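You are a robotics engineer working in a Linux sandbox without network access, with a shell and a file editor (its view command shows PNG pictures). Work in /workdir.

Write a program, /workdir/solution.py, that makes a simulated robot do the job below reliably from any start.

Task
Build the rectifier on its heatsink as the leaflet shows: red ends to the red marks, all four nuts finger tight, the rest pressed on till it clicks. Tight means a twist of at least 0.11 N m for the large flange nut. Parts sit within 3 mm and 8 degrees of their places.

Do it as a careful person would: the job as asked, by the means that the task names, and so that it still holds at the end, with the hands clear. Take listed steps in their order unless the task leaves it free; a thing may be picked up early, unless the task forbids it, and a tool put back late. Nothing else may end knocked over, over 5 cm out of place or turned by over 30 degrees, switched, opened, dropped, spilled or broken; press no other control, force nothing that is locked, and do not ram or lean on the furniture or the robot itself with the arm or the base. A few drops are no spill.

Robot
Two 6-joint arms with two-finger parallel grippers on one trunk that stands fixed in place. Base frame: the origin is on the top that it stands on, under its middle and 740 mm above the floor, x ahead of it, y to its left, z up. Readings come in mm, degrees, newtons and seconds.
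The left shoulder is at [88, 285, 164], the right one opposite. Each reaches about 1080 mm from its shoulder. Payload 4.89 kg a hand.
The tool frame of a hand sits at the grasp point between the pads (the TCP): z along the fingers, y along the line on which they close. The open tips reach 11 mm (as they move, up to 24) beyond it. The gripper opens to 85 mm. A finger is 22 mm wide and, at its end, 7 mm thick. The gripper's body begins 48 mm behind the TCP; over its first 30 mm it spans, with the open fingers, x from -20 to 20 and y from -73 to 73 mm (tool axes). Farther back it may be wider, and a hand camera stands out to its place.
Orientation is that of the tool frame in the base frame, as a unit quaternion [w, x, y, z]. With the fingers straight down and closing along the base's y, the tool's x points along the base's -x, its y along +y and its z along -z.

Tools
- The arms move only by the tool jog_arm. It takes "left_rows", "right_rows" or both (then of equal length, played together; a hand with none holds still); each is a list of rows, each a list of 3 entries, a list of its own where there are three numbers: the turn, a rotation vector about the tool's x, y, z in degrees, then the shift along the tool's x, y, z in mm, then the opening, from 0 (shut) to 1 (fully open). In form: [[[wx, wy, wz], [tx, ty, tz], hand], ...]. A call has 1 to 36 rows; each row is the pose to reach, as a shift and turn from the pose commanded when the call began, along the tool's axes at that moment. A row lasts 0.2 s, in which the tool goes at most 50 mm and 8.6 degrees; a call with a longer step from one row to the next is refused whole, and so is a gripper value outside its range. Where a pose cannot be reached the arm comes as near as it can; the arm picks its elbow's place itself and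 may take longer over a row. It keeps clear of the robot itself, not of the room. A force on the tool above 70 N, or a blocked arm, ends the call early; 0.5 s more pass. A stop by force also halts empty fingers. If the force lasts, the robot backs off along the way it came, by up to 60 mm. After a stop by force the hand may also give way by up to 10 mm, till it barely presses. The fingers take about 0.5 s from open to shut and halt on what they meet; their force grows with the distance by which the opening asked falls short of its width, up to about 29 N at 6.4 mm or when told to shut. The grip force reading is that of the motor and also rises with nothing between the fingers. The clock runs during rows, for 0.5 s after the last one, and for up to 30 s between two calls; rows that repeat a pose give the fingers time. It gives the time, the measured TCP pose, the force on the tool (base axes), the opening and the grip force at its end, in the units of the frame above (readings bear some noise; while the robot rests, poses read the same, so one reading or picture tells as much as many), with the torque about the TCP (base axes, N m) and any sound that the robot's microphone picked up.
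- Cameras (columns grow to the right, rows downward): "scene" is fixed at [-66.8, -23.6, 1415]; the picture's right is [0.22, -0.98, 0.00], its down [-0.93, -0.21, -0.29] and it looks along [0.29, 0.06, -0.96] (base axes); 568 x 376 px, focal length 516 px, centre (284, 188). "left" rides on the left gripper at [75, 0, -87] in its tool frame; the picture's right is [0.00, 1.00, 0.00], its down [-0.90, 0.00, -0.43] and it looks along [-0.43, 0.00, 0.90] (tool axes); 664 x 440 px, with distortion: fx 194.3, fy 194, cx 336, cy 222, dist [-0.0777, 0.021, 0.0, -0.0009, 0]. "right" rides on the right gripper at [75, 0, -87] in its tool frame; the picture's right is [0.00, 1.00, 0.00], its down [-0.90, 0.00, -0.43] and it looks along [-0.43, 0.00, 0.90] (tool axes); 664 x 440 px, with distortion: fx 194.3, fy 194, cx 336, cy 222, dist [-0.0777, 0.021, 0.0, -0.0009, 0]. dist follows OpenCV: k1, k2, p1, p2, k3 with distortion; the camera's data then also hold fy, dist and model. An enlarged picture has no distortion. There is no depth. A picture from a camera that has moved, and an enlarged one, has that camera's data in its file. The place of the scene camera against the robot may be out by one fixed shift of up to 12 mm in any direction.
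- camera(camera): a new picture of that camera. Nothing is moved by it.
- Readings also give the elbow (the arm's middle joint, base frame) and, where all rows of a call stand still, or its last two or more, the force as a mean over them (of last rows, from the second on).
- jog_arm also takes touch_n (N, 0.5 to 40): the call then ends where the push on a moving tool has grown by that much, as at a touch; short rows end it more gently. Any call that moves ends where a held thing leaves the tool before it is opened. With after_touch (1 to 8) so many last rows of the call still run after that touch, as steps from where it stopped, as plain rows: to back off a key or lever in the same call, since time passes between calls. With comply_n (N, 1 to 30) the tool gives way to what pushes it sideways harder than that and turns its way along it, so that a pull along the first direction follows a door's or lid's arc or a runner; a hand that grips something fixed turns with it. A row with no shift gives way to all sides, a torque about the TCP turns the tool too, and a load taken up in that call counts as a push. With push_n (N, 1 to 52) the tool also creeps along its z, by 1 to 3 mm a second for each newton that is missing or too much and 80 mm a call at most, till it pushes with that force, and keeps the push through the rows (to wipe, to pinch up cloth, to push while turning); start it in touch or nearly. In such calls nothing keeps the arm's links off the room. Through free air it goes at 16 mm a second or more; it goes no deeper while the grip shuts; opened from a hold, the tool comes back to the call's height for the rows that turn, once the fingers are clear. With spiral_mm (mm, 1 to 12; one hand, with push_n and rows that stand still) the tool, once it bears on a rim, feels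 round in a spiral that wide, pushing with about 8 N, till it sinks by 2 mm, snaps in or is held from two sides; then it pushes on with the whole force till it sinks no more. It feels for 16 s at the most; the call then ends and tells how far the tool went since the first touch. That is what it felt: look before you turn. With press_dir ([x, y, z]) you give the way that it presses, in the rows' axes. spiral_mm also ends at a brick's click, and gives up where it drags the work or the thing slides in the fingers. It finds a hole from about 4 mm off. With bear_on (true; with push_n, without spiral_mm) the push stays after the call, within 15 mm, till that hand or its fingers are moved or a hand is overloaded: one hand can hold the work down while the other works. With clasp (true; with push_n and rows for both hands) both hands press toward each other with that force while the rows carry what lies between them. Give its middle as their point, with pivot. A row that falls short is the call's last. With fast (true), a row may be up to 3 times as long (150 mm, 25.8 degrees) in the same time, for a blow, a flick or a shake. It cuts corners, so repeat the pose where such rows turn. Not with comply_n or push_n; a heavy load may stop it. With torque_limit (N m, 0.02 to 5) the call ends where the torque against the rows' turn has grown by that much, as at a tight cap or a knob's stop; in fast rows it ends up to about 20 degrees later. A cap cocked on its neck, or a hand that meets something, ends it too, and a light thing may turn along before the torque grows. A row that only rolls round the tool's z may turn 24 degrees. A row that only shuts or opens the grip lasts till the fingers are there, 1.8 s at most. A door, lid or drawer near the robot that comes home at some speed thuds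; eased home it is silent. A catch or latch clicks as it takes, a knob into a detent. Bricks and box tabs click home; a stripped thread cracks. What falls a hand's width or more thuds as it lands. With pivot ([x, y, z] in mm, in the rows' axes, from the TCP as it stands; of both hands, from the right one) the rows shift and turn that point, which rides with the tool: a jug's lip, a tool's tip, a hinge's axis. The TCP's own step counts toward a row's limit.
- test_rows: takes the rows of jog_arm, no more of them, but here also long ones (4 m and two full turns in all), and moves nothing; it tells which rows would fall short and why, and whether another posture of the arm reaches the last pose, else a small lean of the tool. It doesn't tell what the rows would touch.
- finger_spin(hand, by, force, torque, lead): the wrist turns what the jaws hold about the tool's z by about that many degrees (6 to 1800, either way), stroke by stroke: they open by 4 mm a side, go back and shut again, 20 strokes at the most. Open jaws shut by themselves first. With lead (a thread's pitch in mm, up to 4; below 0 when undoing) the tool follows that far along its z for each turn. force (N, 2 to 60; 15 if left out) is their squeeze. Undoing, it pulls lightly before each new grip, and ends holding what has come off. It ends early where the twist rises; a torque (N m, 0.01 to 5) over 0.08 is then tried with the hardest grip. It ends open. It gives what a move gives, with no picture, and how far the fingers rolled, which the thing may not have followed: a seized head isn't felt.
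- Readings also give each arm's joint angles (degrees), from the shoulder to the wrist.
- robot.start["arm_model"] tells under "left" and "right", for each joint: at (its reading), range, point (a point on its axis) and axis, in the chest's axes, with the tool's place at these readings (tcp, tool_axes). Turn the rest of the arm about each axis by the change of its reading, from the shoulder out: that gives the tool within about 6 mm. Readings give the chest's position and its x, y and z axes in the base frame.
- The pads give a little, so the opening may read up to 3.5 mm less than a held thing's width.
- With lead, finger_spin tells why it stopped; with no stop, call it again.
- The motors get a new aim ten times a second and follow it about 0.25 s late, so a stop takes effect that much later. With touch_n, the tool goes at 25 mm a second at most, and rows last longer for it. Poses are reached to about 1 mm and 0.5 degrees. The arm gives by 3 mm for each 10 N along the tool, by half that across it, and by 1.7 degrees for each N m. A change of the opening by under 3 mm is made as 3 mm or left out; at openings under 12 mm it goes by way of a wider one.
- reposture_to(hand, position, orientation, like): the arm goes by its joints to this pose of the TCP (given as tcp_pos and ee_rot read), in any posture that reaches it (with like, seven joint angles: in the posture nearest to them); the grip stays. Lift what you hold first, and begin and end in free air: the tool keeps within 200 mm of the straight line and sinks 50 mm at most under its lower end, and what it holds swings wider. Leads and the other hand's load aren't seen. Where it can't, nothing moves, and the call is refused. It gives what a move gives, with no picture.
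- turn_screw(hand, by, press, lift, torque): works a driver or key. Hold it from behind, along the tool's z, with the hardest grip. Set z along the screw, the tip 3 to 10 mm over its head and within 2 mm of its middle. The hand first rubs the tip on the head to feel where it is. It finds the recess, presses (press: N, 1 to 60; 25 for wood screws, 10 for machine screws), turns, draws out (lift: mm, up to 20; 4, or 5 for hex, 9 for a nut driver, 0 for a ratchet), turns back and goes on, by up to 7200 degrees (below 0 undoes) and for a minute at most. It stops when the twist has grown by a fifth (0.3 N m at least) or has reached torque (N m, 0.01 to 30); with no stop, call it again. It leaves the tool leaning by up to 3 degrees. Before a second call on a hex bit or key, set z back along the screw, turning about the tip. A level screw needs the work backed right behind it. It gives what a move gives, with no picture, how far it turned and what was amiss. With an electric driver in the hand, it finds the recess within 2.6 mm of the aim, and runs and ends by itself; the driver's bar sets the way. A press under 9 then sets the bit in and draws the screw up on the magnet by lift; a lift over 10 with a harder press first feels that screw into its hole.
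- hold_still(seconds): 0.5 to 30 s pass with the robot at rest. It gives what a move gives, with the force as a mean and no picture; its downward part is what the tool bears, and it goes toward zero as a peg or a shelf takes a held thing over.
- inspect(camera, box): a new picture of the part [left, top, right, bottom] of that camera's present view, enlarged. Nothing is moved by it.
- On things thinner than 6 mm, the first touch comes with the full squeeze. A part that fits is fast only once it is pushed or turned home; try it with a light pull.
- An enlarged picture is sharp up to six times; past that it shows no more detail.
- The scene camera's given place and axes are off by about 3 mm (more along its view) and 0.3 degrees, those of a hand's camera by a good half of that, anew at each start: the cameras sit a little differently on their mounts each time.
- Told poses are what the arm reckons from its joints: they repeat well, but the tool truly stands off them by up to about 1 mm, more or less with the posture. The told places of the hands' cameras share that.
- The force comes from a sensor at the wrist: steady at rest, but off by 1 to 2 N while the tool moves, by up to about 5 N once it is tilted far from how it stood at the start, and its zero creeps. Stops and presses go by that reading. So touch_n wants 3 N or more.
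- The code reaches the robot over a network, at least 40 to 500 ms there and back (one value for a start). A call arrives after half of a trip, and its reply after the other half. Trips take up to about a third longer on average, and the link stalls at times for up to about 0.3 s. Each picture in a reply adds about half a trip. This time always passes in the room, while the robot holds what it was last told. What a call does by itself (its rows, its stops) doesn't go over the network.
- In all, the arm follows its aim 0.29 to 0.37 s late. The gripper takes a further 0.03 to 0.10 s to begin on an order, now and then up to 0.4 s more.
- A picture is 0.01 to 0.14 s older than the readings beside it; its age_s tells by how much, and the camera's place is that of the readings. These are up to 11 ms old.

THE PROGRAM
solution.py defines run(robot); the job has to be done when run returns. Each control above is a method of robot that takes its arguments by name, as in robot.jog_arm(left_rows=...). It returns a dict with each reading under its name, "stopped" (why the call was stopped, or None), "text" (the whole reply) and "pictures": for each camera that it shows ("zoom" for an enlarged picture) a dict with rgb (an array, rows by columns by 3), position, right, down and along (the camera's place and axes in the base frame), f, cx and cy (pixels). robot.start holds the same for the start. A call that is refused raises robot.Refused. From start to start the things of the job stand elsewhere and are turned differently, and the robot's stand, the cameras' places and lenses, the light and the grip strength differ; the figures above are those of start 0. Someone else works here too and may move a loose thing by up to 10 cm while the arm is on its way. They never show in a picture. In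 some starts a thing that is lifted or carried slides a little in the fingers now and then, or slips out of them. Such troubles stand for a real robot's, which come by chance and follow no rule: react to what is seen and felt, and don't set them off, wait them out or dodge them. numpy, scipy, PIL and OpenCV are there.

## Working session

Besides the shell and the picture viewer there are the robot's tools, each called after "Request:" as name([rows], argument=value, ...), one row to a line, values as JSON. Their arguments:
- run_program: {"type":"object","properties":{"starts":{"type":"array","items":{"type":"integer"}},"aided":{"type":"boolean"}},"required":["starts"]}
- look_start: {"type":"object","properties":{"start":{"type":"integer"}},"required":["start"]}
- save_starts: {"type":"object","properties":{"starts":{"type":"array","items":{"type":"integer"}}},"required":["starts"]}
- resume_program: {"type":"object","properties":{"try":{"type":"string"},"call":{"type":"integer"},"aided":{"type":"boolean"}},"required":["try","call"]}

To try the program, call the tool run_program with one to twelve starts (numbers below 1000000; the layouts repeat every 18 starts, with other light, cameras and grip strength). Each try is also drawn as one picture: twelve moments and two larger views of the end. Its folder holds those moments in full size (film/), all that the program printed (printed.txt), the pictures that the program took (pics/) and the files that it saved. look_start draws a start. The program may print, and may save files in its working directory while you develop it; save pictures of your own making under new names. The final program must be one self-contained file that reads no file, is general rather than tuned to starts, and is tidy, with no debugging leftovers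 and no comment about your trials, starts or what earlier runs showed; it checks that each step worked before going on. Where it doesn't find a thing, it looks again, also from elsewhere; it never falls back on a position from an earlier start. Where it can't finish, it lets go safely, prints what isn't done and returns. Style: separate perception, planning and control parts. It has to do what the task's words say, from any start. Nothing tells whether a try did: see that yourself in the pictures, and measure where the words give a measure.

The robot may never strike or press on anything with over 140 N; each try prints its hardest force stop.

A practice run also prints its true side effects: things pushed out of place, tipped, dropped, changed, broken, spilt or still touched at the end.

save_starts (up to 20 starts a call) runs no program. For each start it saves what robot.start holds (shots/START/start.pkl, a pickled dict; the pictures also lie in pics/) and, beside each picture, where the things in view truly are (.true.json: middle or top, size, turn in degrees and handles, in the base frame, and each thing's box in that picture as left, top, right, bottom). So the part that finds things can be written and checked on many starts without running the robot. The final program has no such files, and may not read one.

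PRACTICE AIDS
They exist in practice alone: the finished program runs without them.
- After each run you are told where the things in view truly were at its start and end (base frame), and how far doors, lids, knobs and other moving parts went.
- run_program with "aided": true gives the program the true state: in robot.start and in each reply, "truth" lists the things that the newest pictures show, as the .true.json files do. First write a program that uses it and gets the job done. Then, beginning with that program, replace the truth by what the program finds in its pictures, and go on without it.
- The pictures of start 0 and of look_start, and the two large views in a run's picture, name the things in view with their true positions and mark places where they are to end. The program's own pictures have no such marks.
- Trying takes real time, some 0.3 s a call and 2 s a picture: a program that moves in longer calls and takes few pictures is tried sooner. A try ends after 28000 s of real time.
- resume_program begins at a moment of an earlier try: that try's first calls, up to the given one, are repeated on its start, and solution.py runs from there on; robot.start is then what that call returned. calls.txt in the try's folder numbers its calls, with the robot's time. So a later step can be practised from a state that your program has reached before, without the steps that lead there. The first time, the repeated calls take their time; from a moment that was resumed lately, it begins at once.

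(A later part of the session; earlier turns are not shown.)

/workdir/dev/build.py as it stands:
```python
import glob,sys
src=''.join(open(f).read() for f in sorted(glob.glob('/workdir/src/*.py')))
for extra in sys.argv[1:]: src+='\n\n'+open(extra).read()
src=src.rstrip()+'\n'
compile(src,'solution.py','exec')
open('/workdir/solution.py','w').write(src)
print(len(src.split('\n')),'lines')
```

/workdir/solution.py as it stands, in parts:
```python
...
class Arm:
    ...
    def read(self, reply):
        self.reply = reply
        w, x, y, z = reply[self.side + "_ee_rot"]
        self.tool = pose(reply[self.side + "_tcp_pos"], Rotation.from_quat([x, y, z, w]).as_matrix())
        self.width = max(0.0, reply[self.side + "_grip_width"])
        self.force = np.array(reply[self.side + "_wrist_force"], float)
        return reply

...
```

```bash
cd /workdir; ls; ls src dev; wc -l src/*; cat dev/h_side.py; cat dev/g1.py
```

```text
dev
pics
runs
shots
solution.py
src
start0
v
dev:
_resume.py
base.py
bound.pkl
bound2.pkl
build.py
c1.py
c2.py
cache_0.pkl
cache_1.pkl
cache_10.pkl
cache_11.pkl
cache_12.pkl
cache_13.pkl
cache_14.pkl
cache_15.pkl
cache_16.pkl
cache_17.pkl
cache_2.pkl
cache_3.pkl
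cache_4.pkl
cache_5.pkl
cache_6.pkl
cache_7.pkl
cache_8.pkl
cache_9.pkl
cols.pkl
e1.py
e2.py
e3.py
e4.py
e5.py
e6.py
ed.py
exp.py
fit1.pkl
g1.py
h_drop.py
h_fault.py
h_nut.py
h_side.py
lib.py
m1.py
ml.py
mont.py
nuts.py
p1.py
p2.py
p3.py
p4.py
p5.py
p6.py
p7.py
q1.py
q2.py
q3.py
q4.py
q5.py
res.py
s1.py
s2.py
s3.py
s4.py
s5.py
s6.py
slides.py
sv.py
t1.py
t2.py
t3.py
t4.py
t5.py
t6.py
t7.py
t8.py
trace.py
truth.py
tv.py
x1.py
x1b.py

src:
00_head.py
10_shapes.py
12_parts.py
20_view.py
22_fit.py
24_plan.py
26_find.py
27_measure.py
27_search.py
28_bench.py
30_kinematics.py
32_space.py
34_moves.py
36_lookout.py
40_control.py
42_crew.py
50_job.py
    82 src/00_head.py
   159 src/10_shapes.py
   221 src/12_parts.py
   137 src/20_view.py
    84 src/22_fit.py
    71 src/24_plan.py
   294 src/26_find.py
    65 src/27_measure.py
   175 src/27_search.py
    98 src/28_bench.py
   110 src/30_kinematics.py
   155 src/32_space.py
   264 src/34_moves.py
    73 src/36_lookout.py
   200 src/40_control.py
    67 src/42_crew.py
   447 src/50_job.py
  2702 total
def HOOK(job):
    rng=np.random.default_rng(int(abs(job.arm.tool[1,3])*1000+job.arm.lens.rgb.sum()%1000))
    op=Arm.open_to
    def open_to(self,w):
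        op(self,w)
        if w==0:
            v=self.look_at(apply(self.tool,pads_shape(max(self.width,8)).hull),10); tr('  CLOSED',v.number,'w',self.width,f2(self.force))
    Arm.open_to=open_to
    def faulty(step,variant):
        arm,b=job.arm,job.bench
        for k in range(60):
            spot=rng.uniform((-260,-120),(260,60))
            if abs(spot[0])<140 and abs(spot[1])<105: continue
            if any(np.linalg.norm(t.middle[:2]-apply(b.heatsink,np.r_[spot,0])[:2])<t.kind.shape.radius+30 for t in b.loose): continue
            R=turn(turn(Z*rng.uniform(0,360))@X*rng.uniform(35,50))@arm.load[:3,:3]
            goal=pose(apply(b.heatsink,np.r_[spot,-30])-R@step.kind.shape.middle,R)
            try: job.crew.go_over(goal@arm.hold.tool); break
            except Setback: pass
        tr('DROP',step.name,f2(arm.load[:3,3])); arm.open_to(FULL_OPENING); arm.set_opening(0); arm.move(shifted(arm.aim,Z*20),5)
    job.install=faulty
    job.persist("the heatsink", job.find_heatsink); job.persist("the survey", job.survey)
    known=job.bench.known
    for step,until in ((STEPS[6],600),(STEPS[3],700)):
        while CLOCK[0]<until:
            try:
                job.recover()
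                b=job.bench
                if step.kind is NUT:
                    find=Job.find
                    def tumbled_first(kind):
                        things=find(job,kind); t=[x for x in known(kind) if x.pose[2,2]<0.9]
                        return t or things
                    job.find=tumbled_first
                job.attempt(step)
            except MISHAPS as m: tr('PRINT',m)
    job.withdraw()
"""one line per take: run start"""
import sys,re
for start in sys.argv[2:]:
    line=''
    for l in open(f'/workdir/runs/{int(sys.argv[1]):03d}_start{start}/trace.txt'):
        t=l[1:7].strip(); l=l[9:].strip()
        if l.startswith('move'):
            m=re.search(r'(\w+) \[(\S+), (\S+), (\S+)\] (\w)\w+ park \d grip (\d+) open (\d+).*? lean (\d+) (final|\[)',l)
            mv=f"{m[1][:3]}({float(m[2]):.0f},{float(m[3]):.0f},{float(m[4]):.1f}) {m[5]} g{m[6]} o{m[7]} L{m[8]} {'F' if m[9]=='final' else 'r'}"
        elif l.startswith('lying'): line+=f' | {t} {mv} ly{l.split()[1]}:{l.split()[2]}'
        elif l.startswith('CLOSED'): line+=f' w={l.split()[3]}'
        elif l.startswith('held'): line+=f' h{l.split()[2]}'
        elif l.startswith('SEARCH'): line+=' S'+('-' if l.endswith('None') else '+')
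        elif l.startswith('plan view'): line+=' P'
        elif l.startswith('DROP'): print(start,line,'DROP'); line=''
        elif l.startswith('PRINT') and not ('left the fingers' in l and line==''): line+=' !'+l[6:].replace('the ','').replace('large flange ','')[:30]
    print(start,line)
```

```bash
cd /workdir; cat src/50_job.py
```

```text
# ======================================================================================
# The job
# ======================================================================================

FIRST_LOOKS = (("right", -40), ("left", 240), ("right", -180), ("left", 80))
ATTEMPTS, LOOKS = 30, 9
PUSH, FIRM_PUSH, TIGHT = 28.0, 40.0, 0.18
MISHAPS = (Setback, ArithmeticError, LookupError, ValueError, cv2.error)


class Progress:
    """How far the part of a step has come: whether it is `laid` in its place and `fast` there,
    and how often it has been pressed or turned anew."""

    def __init__(self):
        self.laid, self.fast, self.efforts = False, False, 0


class Job:
    """Fits the parts step by step, and checks each before it goes on."""

    def __init__(self, robot):
        self.crew, self.bench, self.progress = Crew(robot), None, Progress()
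        self.lookouts, self.bearings = [], itertools.count(0, 75)

    @property
    def arm(self):
        return self.crew.arm

    def planner(self):
        self.crew.room = known_room(self.bench)
        return Planner(self.bench, self.crew.linkages, self.arm.side, self.arm.posture)

    def run(self):
        try:
            self.persist("the heatsink", self.find_heatsink)
            self.persist("the survey", self.survey)
            for step in STEPS[self.bench.done:]:
                self.persist(step.name, functools.partial(self.attempt, step))
                self.bench.done, self.progress = self.bench.done + 1, Progress()
                print(f"{step.name}: done")
        except Setback as setback:
            undone = STEPS[self.bench.done if self.bench else 0:]
            print(f"Giving up ({setback}). Not done: {', '.join(step.name for step in undone)}.")
        self.withdraw()

    def persist(self, name, action):
        """Repeats an action till it tells that it is done."""
        for _ in range(ATTEMPTS):
            try:
                self.recover()
                if action():
                    return
            except MISHAPS as mishap:
                print(f"{name}: {mishap}")
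        raise Setback(f"{name} did not work out")

    def recover(self):
        """Leaves the hand empty and in free air."""
        arm = self.arm
        if arm.holding:
            self.put_back()
        elif arm.hold:
            self.bench.lose(arm.hold.kind, apply(arm.load, arm.hold.kind.shape.middle))
            arm.hold = None
        if self.bench:
            if arm.hand == 0 and arm.width > 1:
                arm.open_to(arm.width + 8)
            self.crew.back_out()

    def withdraw(self):
        for _ in range(4):
            try:
                self.recover()
                self.crew.park()
                return
            except MISHAPS as mishap:
                print(f"While withdrawing: {mishap}")

    # ---- Looking round

    def plan_view(self, low, high, tiles):
        views = [self.arm.look(), *(self.arm.look_at(tile, 6) for tile in tiles)]
        return PlanView(views, low, high, 0.7)

    def find_heatsink(self):
        self.crew.raise_hands()
        for side, y in FIRST_LOOKS:
            self.crew.use(side)
            self.arm.set_opening(FULL_OPENING)
            self.crew.go(pose((275, y, LOOKOUT_HEIGHT), pointing_down(0)))
            plan = self.plan_view(*tiles_over(np.array([(100, y - 340, 0), (500, y + 420, 0)], float), np.ones(2)))
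            fit = Finder(plan, self.crew.spheres()).heatsink(0)
            if fit:
                self.bench = Bench(fit.pose)
                self.take_in(plan)
                return True
        raise Setback("it is not in sight")

    def take_in(self, plan, tumbled=()):
        """Enters what a plan view shows."""
        bench, spheres = self.bench, self.crew.spheres()
        finder = Finder(plan, spheres, bench.fixtures()[:1 + bench.done])
        bench.leaflet_finder.add(finder)
        bench.leaflet = bench.leaflet_finder.best()
        if bench.leaflet is not None:
            finder.block_out(LEAFLET, bench.leaflet, 3.0)
        finder.keep_to(bench.outline)
        bench.loose = [thing for thing in bench.loose if not finder.misses(thing)]
        for thing in finder.parts([kind for kind in KINDS if bench.left(kind)], tumbled):
            bench.add(thing)
        seen = in_sight(plan, spheres, hand_cover(plan) + bench.fixtures()[:1], bench.cells)
        bench.looks[seen & finder.shows(bench.cells)] += 1

    def look_round(self, tumbled=()):
        """One more look from where most is seen of what is still wanted."""
        side, tool = best_lookout(self.planner(), self.crew.lenses, self.lookouts[-8:])
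        self.lookouts.append(tool)
        self.crew.use(side)
        self.arm.set_opening(FULL_OPENING)
        self.crew.go(tool)
        seen = in_sight(self.arm.predicted_view(tool), self.crew.spheres(), [], self.bench.cells)
        self.take_in(self.plan_view(*tiles_over(self.bench.cells[seen], self.bench.wanted()[seen])), tumbled)

    def survey(self):
        """Looks round till all is found, or nearly all of the bench has been seen."""
        bench = self.bench
        for _ in range(LOOKS):
            complete = bench.leaflet is not None and all(len(bench.known(kind)) == kind.count for kind in KINDS)
            if complete or len(self.lookouts) >= 4:
                break
            self.look_round()
        return True

    def search(self, kind, spot, reach):
        """Looks from two sides for a part that may lie in any pose near a spot. Tells whether it is there."""
        bench, searches = self.bench, []
        side, tools = best_stands(self.planner(), self.crew.lenses, spot, reach, next(self.bearings))
        self.crew.use(side)
        self.arm.set_opening(FULL_OPENING)
        for tool in tools:
            self.crew.go(tool)
            view = self.arm.look_at(spot + np.c_[circle(reach), np.zeros(24)], 0.5 * kind.shape.radius)
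            align(view, bench)
            searches.append(Search(view, self.crew.spheres(), bench, kind, spot, reach))
        stray = find_stray(searches)
        if stray:
            bench.add(stray)
        return stray in bench.loose

    def find(self, kind):
        """The loose parts of a kind to choose from. It looks round first where none is known well,
        or where something has been stirred up, and searches the work for one that got away."""
        bench = self.bench
        for look in range(LOOKS):
            known = [thing for thing in bench.known(kind) if thing.quality > 0.62 - 0.06 * max(0, look - 3)]
            if known and not (bench.stirred and (look == 0 or look < 3 and len(known) < bench.left(kind))):
                bench.stirred = False
                return ([thing for thing in known if thing.stray]
                        or [thing for thing in known if thing.quality > known[0].quality - 0.2])
            if look % 2 and kind in bench.lost:
                self.search(kind, (bench.heatsink[:3, 3] if look % 4 == 1 else bench.lost[kind]) + 12 * Z, 115)
            else:
                self.look_round({*bench.lost, kind} if look > 1 else {*bench.lost})
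        raise Setback(f"no {kind.name} is in sight")

    # ---- Taking and setting down

    def attempt(self, step):
        """Gets on with a step. Tells whether its part is fitted."""
        if not self.progress.laid:
            self.fetch(step)
        return self.progress.laid and (self.progress.fast or self.secure(step))

    def fetch(self, step):
        """Takes a part to its place, or else makes that easier for the next attempt."""
        thing, move = self.choose(self.find(step.kind), step)
        self.approach(thing, move)
        if not (thing.stray or self.look_closely(thing)):
            return
        if thing.kind is step.kind:
            thing, move = self.choose([thing], step)
            if thing.kind is not step.kind:
                return
            self.approach(thing, move)
        with self.noting(move.side, thing.pose @ move.hold.tool):
            self.take(thing, move)
        with self.noting(move.side, move.goal @ move.hold.tool):
            if move.final:
                self.install(step, inverse(self.bench.place(step)) @ move.goal)
            else:
                self.set_down(move.goal)

    @contextlib.contextmanager
    def noting(self, side, tool):
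        """Notes where an arm fails, so that the next plan goes another way."""
        try:
            yield
        except Setback as setback:
            self.bench.mishaps += [(side, tool)] * setback.weight
            raise

    def choose(self, things, step):
        planner = self.planner()
        for plan in (planner.direct, planner.relay):
            moves = [(thing, move) for thing in things if (move := plan(thing, step))]
            if moves:
                return min(moves, key=lambda pair: pair[1].cost)
        neighbour, move = planner.clear_away(things[0])
        if move is None:
            self.bench.refute(things[0])
            raise Setback(f"no way to take the {step.kind.name}")
        return neighbour, move

    def approach(self, thing, move):
        with self.noting(move.side, thing.pose @ move.hold.tool):
            self.crew.use(move.side, move.parking)
            self.arm.set_opening(move.opening)
            self.crew.go_before(thing.pose @ move.hold.tool)

    def look_closely(self, thing):
        """Makes sure of a part from above. Tells whether it plainly rests there; if not, it is
        searched for, and the next attempt starts from what that shows."""
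        bench, kind = self.bench, thing.kind
        rivals = [other for other in KINDS if other.colour == kind.colour and bench.left(other)]
        tumbled = rivals if kind in bench.lost or thing.pose[2, 2] < 0.9 else []
        seen = examine(self.arm.look_at(thing.hull, 35), thing, rivals, tumbled, self.crew.spheres(),
                       bench.fixtures())
        if seen and seen.kind is not kind:
            bench.refute(thing)
            bench.add(seen)
        elif seen and seen.quality > 0.72 and (seen.pose[2, 2] > 0.98 or not kind.unsteady):
            thing.pose, thing.quality = seen.pose, max(seen.quality, 0.8)
            return True
        else:
            bench.remove(thing)
            if not self.search(kind, thing.middle, 30):
                bench.refute(thing)
                if seen:
                    bench.add(Thing(kind, seen.pose, seen.quality + 0.1, stray=True))
        return False

    def take(self, thing, move):
        arm, hold = self.arm, move.hold
        tool = thing.pose @ hold.tool
        over = tip_reach(move.opening) - apply(inverse(hold.tool), hold.grip.patch)[:, 2].min() + 16
        arm.move(tool @ pose(-Z * over))
        fit = fit_lying(arm.look_at(thing.hull, 6), thing, self.bench.cover())
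        if fit.share < 0.45:
            self.bench.refute(thing)
            raise Setback(f"the {thing.kind.name} has moved")
        thing.pose = fit.pose
        tool = thing.pose @ hold.tool
        arm.move(tool @ pose(-Z * (over - 4)))
        if arm.feel(tool, 7.0, 5.0) and gap(arm.tool, tool)[0] > 2.5:
            self.bench.suspect(thing.middle, 130)
            raise Setback(f"the fingers met something beside the {thing.kind.name}", 1)
        arm.open_to(0)
        slip = inverse(tool) @ arm.tool
        arm.hold = Hold(thing.kind, hold.grip, hold.tool @ pose(slip[:3, 3] * (1, 0, 1)))
        if not arm.holding:
            arm.hold = None
            arm.open_to(move.opening)
            raise Setback(f"the fingers did not close on the {thing.kind.name}", 1)
        self.bench.remove(thing)
        self.crew.back_out(40)
        self.check_hold(self.look_at_load())

    def look_at_load(self, also=np.zeros((0, 3)), margin=6):
        arm = self.arm
        return arm.look_at(np.vstack([apply(arm.load, arm.hold.kind.shape.hull), also]), margin)

    def check_hold(self, view):
        """Measures how the part sits in the fingers."""
        arm, hold = self.arm, self.arm.hold
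        fit = fit_held(view, hold.kind, inverse(hold.tool))
        if fit.share < 0.3:
            raise Setback(f"the {hold.kind.name} is not seen in the fingers as it should be")
        arm.hold = Hold(hold.kind, hold.grip, inverse(fit.pose) @ view.tool)

    def put_back(self):
        """Lays the part in the hand on a free spot, however it hangs."""
        arm = self.arm
        with contextlib.suppress(Setback):
            self.check_hold(self.look_at_load(margin=20))
        self.crew.back_out()
        goal = self.planner().unload(arm.side, self.crew.parking, arm.hold, arm.load)
        with self.noting(arm.side, goal @ arm.hold.tool):
            self.set_down(goal, anyway=True)

    def set_down(self, goal, anyway=False):
        """Lowers the part till it touches. Where that comes too early, it lets go only `anyway`."""
        arm, kind, tool = self.arm, self.arm.hold.kind, goal @ self.arm.hold.tool
        self.crew.go_over(tool)
        if not anyway:
            arm.move(shifted(tool, Z * 34))
        arm.feel(shifted(tool, -Z * 6), step=5.0)
        early = arm.tool[2, 3] > tool[2, 3] + 9
        if early and not anyway:
            self.bench.suspect(goal[:3, 3], 100)
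            raise Setback("the spot for the part is not free")
        if early or angle_between(settled(kind, goal[2, :3]), goal[2, :3]) > 9:
            self.bench.lose(kind, goal[:3, 3])
        else:
            self.bench.loose.append(Thing(kind, goal, 0.95))
        self.let_go()

    def let_go(self):
        arm = self.arm
        width, arm.hold = arm.hold.grip.width, None
        arm.open_to(width + 10)
        self.crew.back_out(60)

    # ---- Fitting

    def install(self, step, variant):
        """Puts the held part in its place; `variant` is its turn there, where that is free."""
        arm, bench = self.arm, self.bench

        def aim(height):
            return shifted(bench.place(step) @ variant @ arm.hold.tool, Z * height)

        self.crew.go_over(aim(0))
        self.locate_work(arm.look_at(apply(bench.heatsink, HEATSINK.hull)), 4.0)
        self.check_hold(self.look_at_load())
        self.check_upright(step)
        arm.move(aim(step.entry + 6))
        for _ in range(3):
            view = self.look_at_load(apply(bench.place(step), step.kind.shape.hull), 20)
            self.check_hold(view)
            self.locate_work(view, 1.5)
            self.check_upright(step)
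            miss = gap(arm.tool, aim(step.entry + 6))
            arm.move(aim(step.entry + 6))
            if miss[0] < 1.5 and miss[1] < 1:
                break
        {"click": self.click_home, "lay": self.lay_on, "screw": self.screw_on}[step.fastening](step, aim)

    def locate_work(self, view, distance):
        arm, bench = self.arm, self.bench
        covers = bench.fitted_nuts()
        if arm.hold:
            covers.append((arm.hold.kind.shape, view.tool @ inverse(arm.hold.tool)))
        fit = fit_work(view, bench.done, bench.heatsink, covers, distance)
        if fit.share > 0.35:
            bench.heatsink = fit.pose
        return fit.share > 0.35

    def check_upright(self, step):
        """A part that has slid far in the fingers has to be taken anew."""
        hold = self.arm.hold
        tip = apply(hold.tool, Z * tip_reach(hold.grip.width)) - hold.grip.middle
        if (angle_between(hold.tool[:3, 2], -Z) > (4 if step.kind is NUT else 10) or tip[2] > 0
                or step.kind is NUT and np.linalg.norm(tip[:2]) > 1.8):
            raise Setback(f"the {step.kind.name} has slid in the fingers")

    def click_home(self, step, aim):
        arm, progress = self.arm, self.progress
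        arm.move(aim(step.entry + 3))
        progress.fast = arm.press(PUSH, 3, spiral_mm=3)
        if not progress.fast and (not arm.holding or arm.tool[2, 3] - aim(0)[2, 3] > min(step.entry - 2, 5)):
            raise Setback("it does not go in")
        progress.laid = True
        self.let_go()

    def lay_on(self, step, aim):
        arm = self.arm
        arm.feel(aim(-3), step=2.0)
        if arm.tool[2, 3] - aim(0)[2, 3] > 3.5:
            raise Setback("it does not go over the studs")
        self.progress.laid = True
        self.let_go()

    def screw_on(self, step, aim):
        """Starts the nut on its thread, and tries that with a light pull before the fingers open."""
        arm = self.arm
        if not arm.feel(aim(step.entry - 4), step=1.5):
            raise Setback("it did not meet the stud")
        arm.twist(45, arm.load[:3, 3], 4.0)
        height = arm.tool[2, 3]
        if not arm.feel(shifted(arm.aim, Z * 5), step=1.0) or arm.tool[2, 3] > height + 1.5:
            raise Setback("its thread did not catch")
        self.progress.laid, arm.hold = True, None
        arm.press(4.0)
        self.tighten(step.entry - 1.2)

    def tighten(self, travel):
        """Spins the nut down. It is fast if the twist rises once it has gone down that far."""
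        rolled, stop = 0.0, None
        while not stop and rolled < 360 * (travel + 5) / PITCH:
            angle, stop = self.arm.spin(1800, TIGHT)
            rolled += max(angle, 100)
        self.progress.fast = "torque asked" in (stop or "") and rolled > 360 * travel / PITCH
        if self.arm.width < 19:
            self.arm.open_to(23)
        self.crew.back_out(60)

    def secure(self, step):
        """Looks at a part that is laid in its place, and makes it fast. Tells whether it is."""
        progress, rise = self.progress, self.check_placed(step)
        if step.fastening == "lay" or step.fastening == "click" and progress.efforts > 1 and rise < 1:
            return True
        progress.efforts += 1
        if step.fastening == "click":
            self.press_home(step)
        else:
            self.turn_anew(step, rise)
        return progress.fast

    def check_placed(self, step):
        """Looks whether the part is in its place. Gives how far it stands above its seat."""
        arm, bench = self.arm, self.bench
        view = arm.look_at(apply(bench.place(step), step.kind.shape.hull), 20)
        self.locate_work(view, 4.0)
        place, middle = bench.place(step), step.kind.shape.middle
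        fit = fit_placed(view, step.kind, place, bench.fitted())
        *miss, rise = apply(fit.pose, middle) - apply(place, middle)
        if (fit.share < 0.35 or math.hypot(*miss) > 2.5 or angle_between(fit.pose[:3, 2], Z) > 5
                or rise > (2.5 if step.fastening == "lay" else 8.0)):
            self.progress = Progress()
            bench.lose(step.kind, place[:3, 3])
            raise Setback("it does not sit in its place")
        return rise

    def press_home(self, step):
        """Presses on the part with the finger tips, astride the tab where that comes through."""
        arm, opening = self.arm, 8 if step.kind is SENSOR else 0
        tool = self.planner().working_pose(arm.side, self.crew.parking, step, step.press, opening)
        arm.set_opening(opening)
        self.crew.go_before(tool)
        arm.move(shifted(tool, Z * 9))
        self.progress.fast = arm.press(FIRM_PUSH, 10)
        self.crew.back_out(60)

    def turn_anew(self, step, rise):
        """Takes a new grip on a nut that stands on its stud, and tightens it."""
        arm, opening = self.arm, 24
        tool = self.planner().working_pose(arm.side, self.crew.parking, step, rise + 4.5, opening)
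        arm.set_opening(opening)
        self.crew.go_before(tool)
        arm.move(shifted(tool, Z * 20))
        arm.feel(tool, 7.0)
        self.tighten(rise - 1.2)


def run(robot):
    Job(robot).run()
```

```bash
cd /workdir; python3 dev/build.py dev/trace.py dev/h_side.py; python3 -c "import ast;ast.parse(open('solution.py').read())"; wc solution.py
```

```text
2829 lines
  2828  15942 141516 solution.py
```

Request:
run_program(starts=[73,74,82,86], aided=true)

```text
start 73: the program ran to its end; ended at 716 s after 523 calls; force stops 0; side effects: none; picture: runs/028_start73/film.png
truly, at the start (base frame, mm): red sleeved link middle [450.0, 380.0, 21.0], turned -165.0 degrees; black sleeved link middle [460.0, 41.0, 21.0], turned -52.0 degrees; diode module middle [164.0, -39.0, 18.0], turned 166.0 degrees; large flange nut middle [316.0, -302.0, 6.0], turned 135.0 degrees; large flange nut middle [383.0, -271.0, 6.0], turned 64.0 degrees; diode module middle [273.0, 334.0, 18.0], turned -24.0 degrees; large flange nut middle [308.0, 171.0, 6.0], turned 85.0 degrees; large flange nut middle [476.0, -224.0, 6.0], turned 20.0 degrees; terminal boot middle [357.0, -179.0, 14.0], turned -108.0 degrees; current sensor middle [159.0, -273.0, 9.0], turned -101.0 degrees; thermal switch middle [264.0, -257.0, 10.0], turned -146.0 degrees; snubber capacitor middle [217.0, -295.0, 13.0], turned -173.0 degrees; leaflet middle [629.0, 3.0, 133.0], turned -90.0 degrees; link rest middle [410.0, 260.0, 7.0], turned -90.0 degrees; finned heatsink middle [315.0, 25.0, 33.0], turned -90.0 degrees; amp meter middle [330.0, -550.0, 12.0], turned -96.0 degrees
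truly, at the end (base frame, mm): red sleeved link middle [450.0, 380.0, 21.0], turned -165.0 degrees; black sleeved link middle [460.0, 41.0, 21.0], turned -52.0 degrees; diode module middle [164.0, -39.0, 18.0], turned 166.0 degrees; large flange nut middle [258.0, -235.0, 6.0], turned 139.0 degrees; large flange nut middle [303.0, 205.0, 6.0], turned 61.0 degrees; diode module middle [273.0, 334.0, 18.0], turned -24.0 degrees; large flange nut middle [308.0, 171.0, 6.0], turned 85.0 degrees; large flange nut middle [249.0, -197.0, 8.0], turned 6.0 degrees; terminal boot middle [357.0, -179.0, 14.0], turned -108.0 degrees; current sensor middle [159.0, -273.0, 9.0], turned -101.0 degrees; thermal switch middle [213.0, 249.0, 10.0], turned -71.0 degrees; snubber capacitor middle [217.0, -295.0, 13.0], turned -173.0 degrees

start 74: the program ran to its end; ended at 749 s after 599 calls; force stops 0; side effects: none; picture: runs/028_start74/film.png
truly, at the start (base frame, mm): red sleeved link middle [226.0, 363.0, 21.0], turned -14.0 degrees; black sleeved link middle [489.0, 233.0, 21.0], turned -98.0 degrees; diode module middle [125.0, 74.0, 18.0], turned 143.0 degrees; large flange nut middle [214.0, -189.0, 6.0], turned 172.0 degrees; large flange nut middle [316.0, 195.0, 6.0], turned 67.0 degrees; diode module middle [280.0, 285.0, 18.0], turned -90.0 degrees; large flange nut middle [265.0, -117.0, 6.0], turned 43.0 degrees; terminal boot middle [421.0, -164.0, 14.0], turned 169.0 degrees; thermal switch middle [492.0, -69.0, 10.0], turned 3.0 degrees; snubber capacitor middle [466.0, -16.0, 13.0], turned -128.0 degrees; leaflet middle [629.0, 25.0, 133.0], turned -90.0 degrees; link rest middle [410.0, 260.0, 7.0], turned -90.0 degrees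; vent grille middle [415.0, -600.0, 8.0], turned -87.0 degrees; amp meter middle [330.0, -550.0, 12.0], turned -96.0 degrees; finned heatsink middle [315.0, 25.0, 33.0], turned -90.0 degrees; large knob middle [330.0, -635.0, 9.0], turned -65.0 degrees
truly, at the end (base frame, mm): red sleeved link middle [226.0, 363.0, 21.0], turned -14.0 degrees; black sleeved link middle [489.0, 233.0, 21.0], turned -98.0 degrees; diode module middle [125.0, 74.0, 18.0], turned 143.0 degrees; large flange nut middle [430.0, 45.0, 6.0], turned -175.0 degrees; large flange nut middle [228.0, -23.0, 8.0], turned -102.0 degrees; diode module middle [280.0, 285.0, 18.0], turned -90.0 degrees; large flange nut middle [142.0, -171.0, 6.0], turned -22.0 degrees; terminal boot middle [421.0, -164.0, 14.0], turned 169.0 degrees; current sensor middle [153.0, -276.0, 9.0], turned 46.0 degrees; thermal switch middle [342.0, -196.0, 10.0], turned -153.0 degrees; snubber capacitor middle [466.0, -16.0, 13.0], turned -128.0 degrees

start 82: the program ran to its end; ended at 756 s after 592 calls; force stops 0; side effects: none; picture: runs/028_start82/film.png
truly, at the start (base frame, mm): red sleeved link middle [178.0, 293.0, 21.0], turned 0.0 degrees; black sleeved link middle [421.0, 340.0, 21.0], turned 167.0 degrees; diode module middle [414.0, 164.0, 18.0], turned -88.0 degrees; large flange nut middle [312.0, -156.0, 6.0], turned -114.0 degrees; large flange nut middle [172.0, -118.0, 6.0], turned 30.0 degrees; diode module middle [390.0, 432.0, 18.0], turned -88.0 degrees; large flange nut middle [449.0, -107.0, 6.0], turned 113.0 degrees; large flange nut middle [491.0, -331.0, 6.0], turned -115.0 degrees; terminal boot middle [217.0, -244.0, 14.0], turned -100.0 degrees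; current sensor middle [332.0, -286.0, 9.0], turned 151.0 degrees; thermal switch middle [402.0, -152.0, 10.0], turned -97.0 degrees; snubber capacitor middle [454.0, -231.0, 13.0], turned 106.0 degrees; leaflet middle [613.0, 31.0, 133.0], turned -92.0 degrees; amp meter middle [330.0, -550.0, 12.0], turned -96.0 degrees; vent grille middle [415.0, -600.0, 8.0], turned -87.0 degrees; link rest middle [331.0, 333.0, 7.0], turned -98.0 degrees
truly, at the end (base frame, mm): red sleeved link middle [178.0, 293.0, 21.0], turned 0.0 degrees; black sleeved link middle [421.0, 340.0, 21.0], turned 167.0 degrees; diode module middle [414.0, 164.0, 18.0], turned -88.0 degrees; diode module middle [390.0, 432.0, 18.0], turned -88.0 degrees; large flange nut middle [285.0, -287.0, 6.0], turned -162.0 degrees; large flange nut middle [333.0, -135.0, 8.0], turned 81.0 degrees; terminal boot middle [217.0, -244.0, 14.0], turned -100.0 degrees; current sensor middle [332.0, -286.0, 9.0], turned 151.0 degrees; thermal switch middle [392.0, -134.0, 10.0], turned 90.0 degrees; snubber capacitor middle [454.0, -231.0, 13.0], turned 106.0 degrees

start 86: the simulator could not run this start; take another
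```

```bash
cd /workdir; python3 dev/g1.py 28 73 74 82
```

```text
73  P P | 43.5 nut(316,-302,5.5) r g1 o31 L0 F ly24:0.89 w=14.7 h0.9 DROP
73  P | 69.0 nut(383,-270,5.5) r g2 o31 L0 F ly33:0.93 w=12.9 h0.96 DROP
73  P | 100.2 nut(211,211,5.5) r g3 o31 L0 F ly46:0.91 w=14.7 h0.88 DROP
73  P | 135.1 nut(476,-224,5.5) r g2 o31 L0 F ly57:0.91 w=13.2 h0.97 DROP
73  P | 168.6 nut(186,244,5.5) r g9 o34 L45 r ly68:0.96 w=17.7 h0.84 P | 202.8 nut(414,166,8.2) r g9 o34 L23 r ly79:0.5 w=17.1 h0.97 P | 237.8 nut(269,220,5.5) r g3 o31 L0 F ly90:0.8 w=14.7 h0.83 DROP
73  P | 269.1 nut(195,-205,7.6) r g6 o34 L43 r ly101:0.59 w=17.1 h0.64 P | 300.8 nut(282,-212,5.5) r g2 o31 L0 F ly112:0.91 w=12.9 h0.96 DROP
73  P | 328.7 nut(372,-140,5.5) r g4 o31 L0 F ly123:0.87 w=12.9 h0.92 DROP
73  P | 355.2 nut(258,236,8.2) r g9 o34 L8 r ly132:0.71 w=15.9 h0.65 P | 392.0 nut(410,172,5.5) r g3 o31 L0 F ly143:0.03 !nut has moved P | 406.0 nut(459,144,5.5) r g3 o31 L0 F ly150:0.92 w=14.7 h0.93 DROP
73  P | 434.2 nut(268,-119,7.6) r g6 o34 L13 r ly161:0.68 w=16.5 h0.74 P | 470.1 nut(435,-60,5.5) r g2 o31 L0 F ly172:0.91 w=12.9 h0.96 DROP
73  P | 498.0 nut(262,-129,5.5) r g9 o29 L15 r ly183:0.9 w=16.5 h0.7 P | 531.7 nut(436,-58,8.2) r g9 o29 L8 r ly192:0.74 w=15.9 h0.75 P | 563.6 nut(269,180,5.5) r g2 o26 L0 F ly201:0.9 w=12.9 h0.94 DROP
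73  P | 592.5 nut(290,-134,5.5) r g1 o31 L0 F ly212:0.93 w=14.7 h0.92 DROP
73  P | 619.1 swi(264,-257,9.7) r g0 o32 L0 F ly223:0.83 w=15.6 h0.64 DROP
73  P | 647.9 swi(234,179,9.7) r g4 o32 L0 F ly234:0.87 w=15.9 h0.68 DROP
73  P | 673.0 swi(229,171,9.7) r g3 o32 L0 F ly243:0.84 w=15.9 h0.69 DROP
73  P | 697.8 swi(198,40,9.7) r g3 o32 L0 F ly252:0.81 w=15.9 h0.69 DROP
73 
74  P P | 38.4 nut(215,-190,5.5) r g1 o31 L0 F ly24:0.92 w=14.7 h0.9 DROP
74  P | 62.6 nut(265,-117,5.5) r g4 o26 L0 F ly33:0.77 w=12.8 h0.96 DROP
74  P S+ | 91.7 nut(223,-122,6.1) r g4 o31 L9 r ly44:0.94 w=12.8 h0.96 P | 119.6 nut(316,195,5.5) r g4 o31 L0 F ly53:0.9 w=12.8 h0.96 DROP
74  P S+ | 151.1 nut(211,-110,7.7) r g4 o31 L9 r ly69:0.93 w=12.8 h0.97 P | 178.2 nut(268,-200,5.5) r g3 o31 L0 F ly78:0.91 w=14.7 h0.93 DROP
74  P | 248.2 nut(306,-133,5.5) r g1 o31 L0 F ly92:0.93 w=14.7 h0.92 DROP
74  P | 273.7 nut(383,-236,5.5) r g2 o31 L0 F ly103:0.92 w=12.8 h0.94 DROP
74  P | 296.3 nut(454,-120,5.5) r g2 o31 L0 F ly114:0.88 w=12.8 h0.95 DROP
74  P | 317.4 nut(273,-180,5.5) r g1 o31 L0 F ly125:0.94 w=14.7 h0.94 DROP
74  P | 343.1 nut(248,207,5.5) r g3 o31 L0 F ly136:0.82 w=14.7 h0.85 DROP
74  P S+ !left arm fell short of its pos | 403.5 nut(279,-267,8.4) l g2 o31 L13 r ly152:0.92 w=13.2 h0.94 | 422.2 nut(439,-91,7.6) l g6 o34 L43 r ly156:0.62 w=17.2 h0.63 P | 450.7 nut(354,-246,5.5) l g1 o31 L0 F ly167:0.89 w=14.7 h0.93 DROP
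74  P S+ | 482.4 nut(212,-148,8.2) l g11 o34 L23 r ly180:0.8 w=16.0 h0.75 P | 509.8 nut(352,-192,5.4) l g2 o31 L0 F ly191:0.92 w=13.2 h0.96 DROP
74  P !right arm fell short of its po | 542.3 nut(291,234,8.2) r g9 o25 L8 r ly202:0.78 w=16.0 h0.66 P | 571.6 nut(374,-141,5.5) r g1 o31 L0 F ly215:0.89 w=14.7 h0.93 DROP
74  P S+ | 604.9 nut(227,-15,8.2) r g3 o31 L8 r ly228:0.58 w=7.6 !fingers did not close on nut | 617.2 swi(492,-69,9.8) r g2 o32 L0 F ly231:0.82 w=15.5 h0.67 DROP
74  P | 640.2 swi(261,169,9.7) r g5 o32 L0 F ly240:0.84 w=16.0 h0.66 DROP
74  P | 664.3 swi(255,205,9.7) r g4 o32 L0 F ly249:0.85 w=16.0 h0.73 DROP
74  P S- P S+ | 725.7 swi(293,-230,7.1) l g3 o32 L36 r ly276:0.68 w=16.0 h0.77
82  P P | 38.7 nut(449,-107,5.5) r g1 o31 L0 F ly24:0.92 w=14.8 h0.92 DROP
82  P | 61.4 nut(491,-331,5.5) r g2 o31 L0 F ly33:0.92 w=12.8 h0.96 DROP
82  P | 91.4 nut(293,159,8.1) r g9 o34 L8 r ly46:0.75 w=16.0 h0.68 P | 123.2 nut(360,-139,5.5) r g3 o31 L0 F ly57:0.91 w=14.8 h0.86 DROP
82  P | 157.5 nut(262,147,8.2) r g9 o29 L7 r ly68:0.77 !fingers met something beside n P | 182.1 nut(262,149,8.2) r g9 o29 L7 r ly75:0.79 w=16.0 h0.74 | 201.8 nut(376,226,7.8) r g9 o34 L23 r ly79:0.85 w=16.0 h0.75 P | 231.9 nut(312,-155,5.5) r g2 o31 L0 F ly90:0.91 w=12.8 h0.95 DROP
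82  P S+ | 274.0 nut(200,-34,7.1) r g12 o27 L9 r ly103:0.96 w=10.8 h0.95 | 296.2 nut(336,-130,8.2) r g9 o29 L8 r ly107:0.59 w=17.3 h0.96 P | 322.6 nut(172,-118,5.5) r g3 o31 L0 F ly116:0.92 w=14.8 h0.93 DROP
82  P | 343.4 nut(399,-98,8.2) r g3 o31 L8 r ly125:0.78 w=12.4 !part has left fingers P | 358.7 nut(421,-148,5.5) r g9 o34 L15 r ly133:0.93 w=16.4 h0.76 P | 386.3 nut(395,-253,7.6) r g6 o34 L13 r ly142:0.66 w=16.4 h0.76 P | 411.7 nut(361,-190,5.5) r g1 o31 L0 F ly151:0.93 w=14.8 h0.89 DROP
82  P | 437.9 nut(146,108,8.2) r g9 o34 L23 r ly162:0.77 w=16.0 h0.77 P | 466.5 nut(289,-134,5.5) r g2 o31 L0 F ly171:0.9 w=12.8 h0.95 DROP
82  P | 491.9 nut(436,239,5.5) r g3 o31 L0 F ly182:0.95 w=14.8 h0.9 DROP
82  P | 521.9 nut(241,237,8.2) r g9 o34 L38 r ly193:0.81 w=16.0 h0.89 P | 550.6 nut(371,221,5.5) r g2 o31 L0 F ly202:0.91 w=12.8 h0.96 DROP
82  P | 574.9 nut(166,175,5.5) r g9 o34 L30 r ly213:1.0 w=16.7 h0.91 P S+ | 609.0 swi(401,-152,9.7) r g3 o32 L0 F ly227:0.87 w=16.0 h0.71 DROP
82  P | 631.2 swi(366,-182,9.7) r g3 o32 L0 F ly236:0.89 w=16.0 h0.7 DROP
82  P | 651.3 swi(341,-210,9.7) r g2 o32 L0 F ly245:0.85 w=15.7 h0.74 DROP
82  P S+ | 687.6 swi(196,46,6.6) r g3 o32 L19 r ly257:0.26 !thermal switch has moved P S- P S+ | 733.1 swi(198,45,8.0) r g3 o32 L46 r ly277:0.82 w=16.0 h0.6
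```

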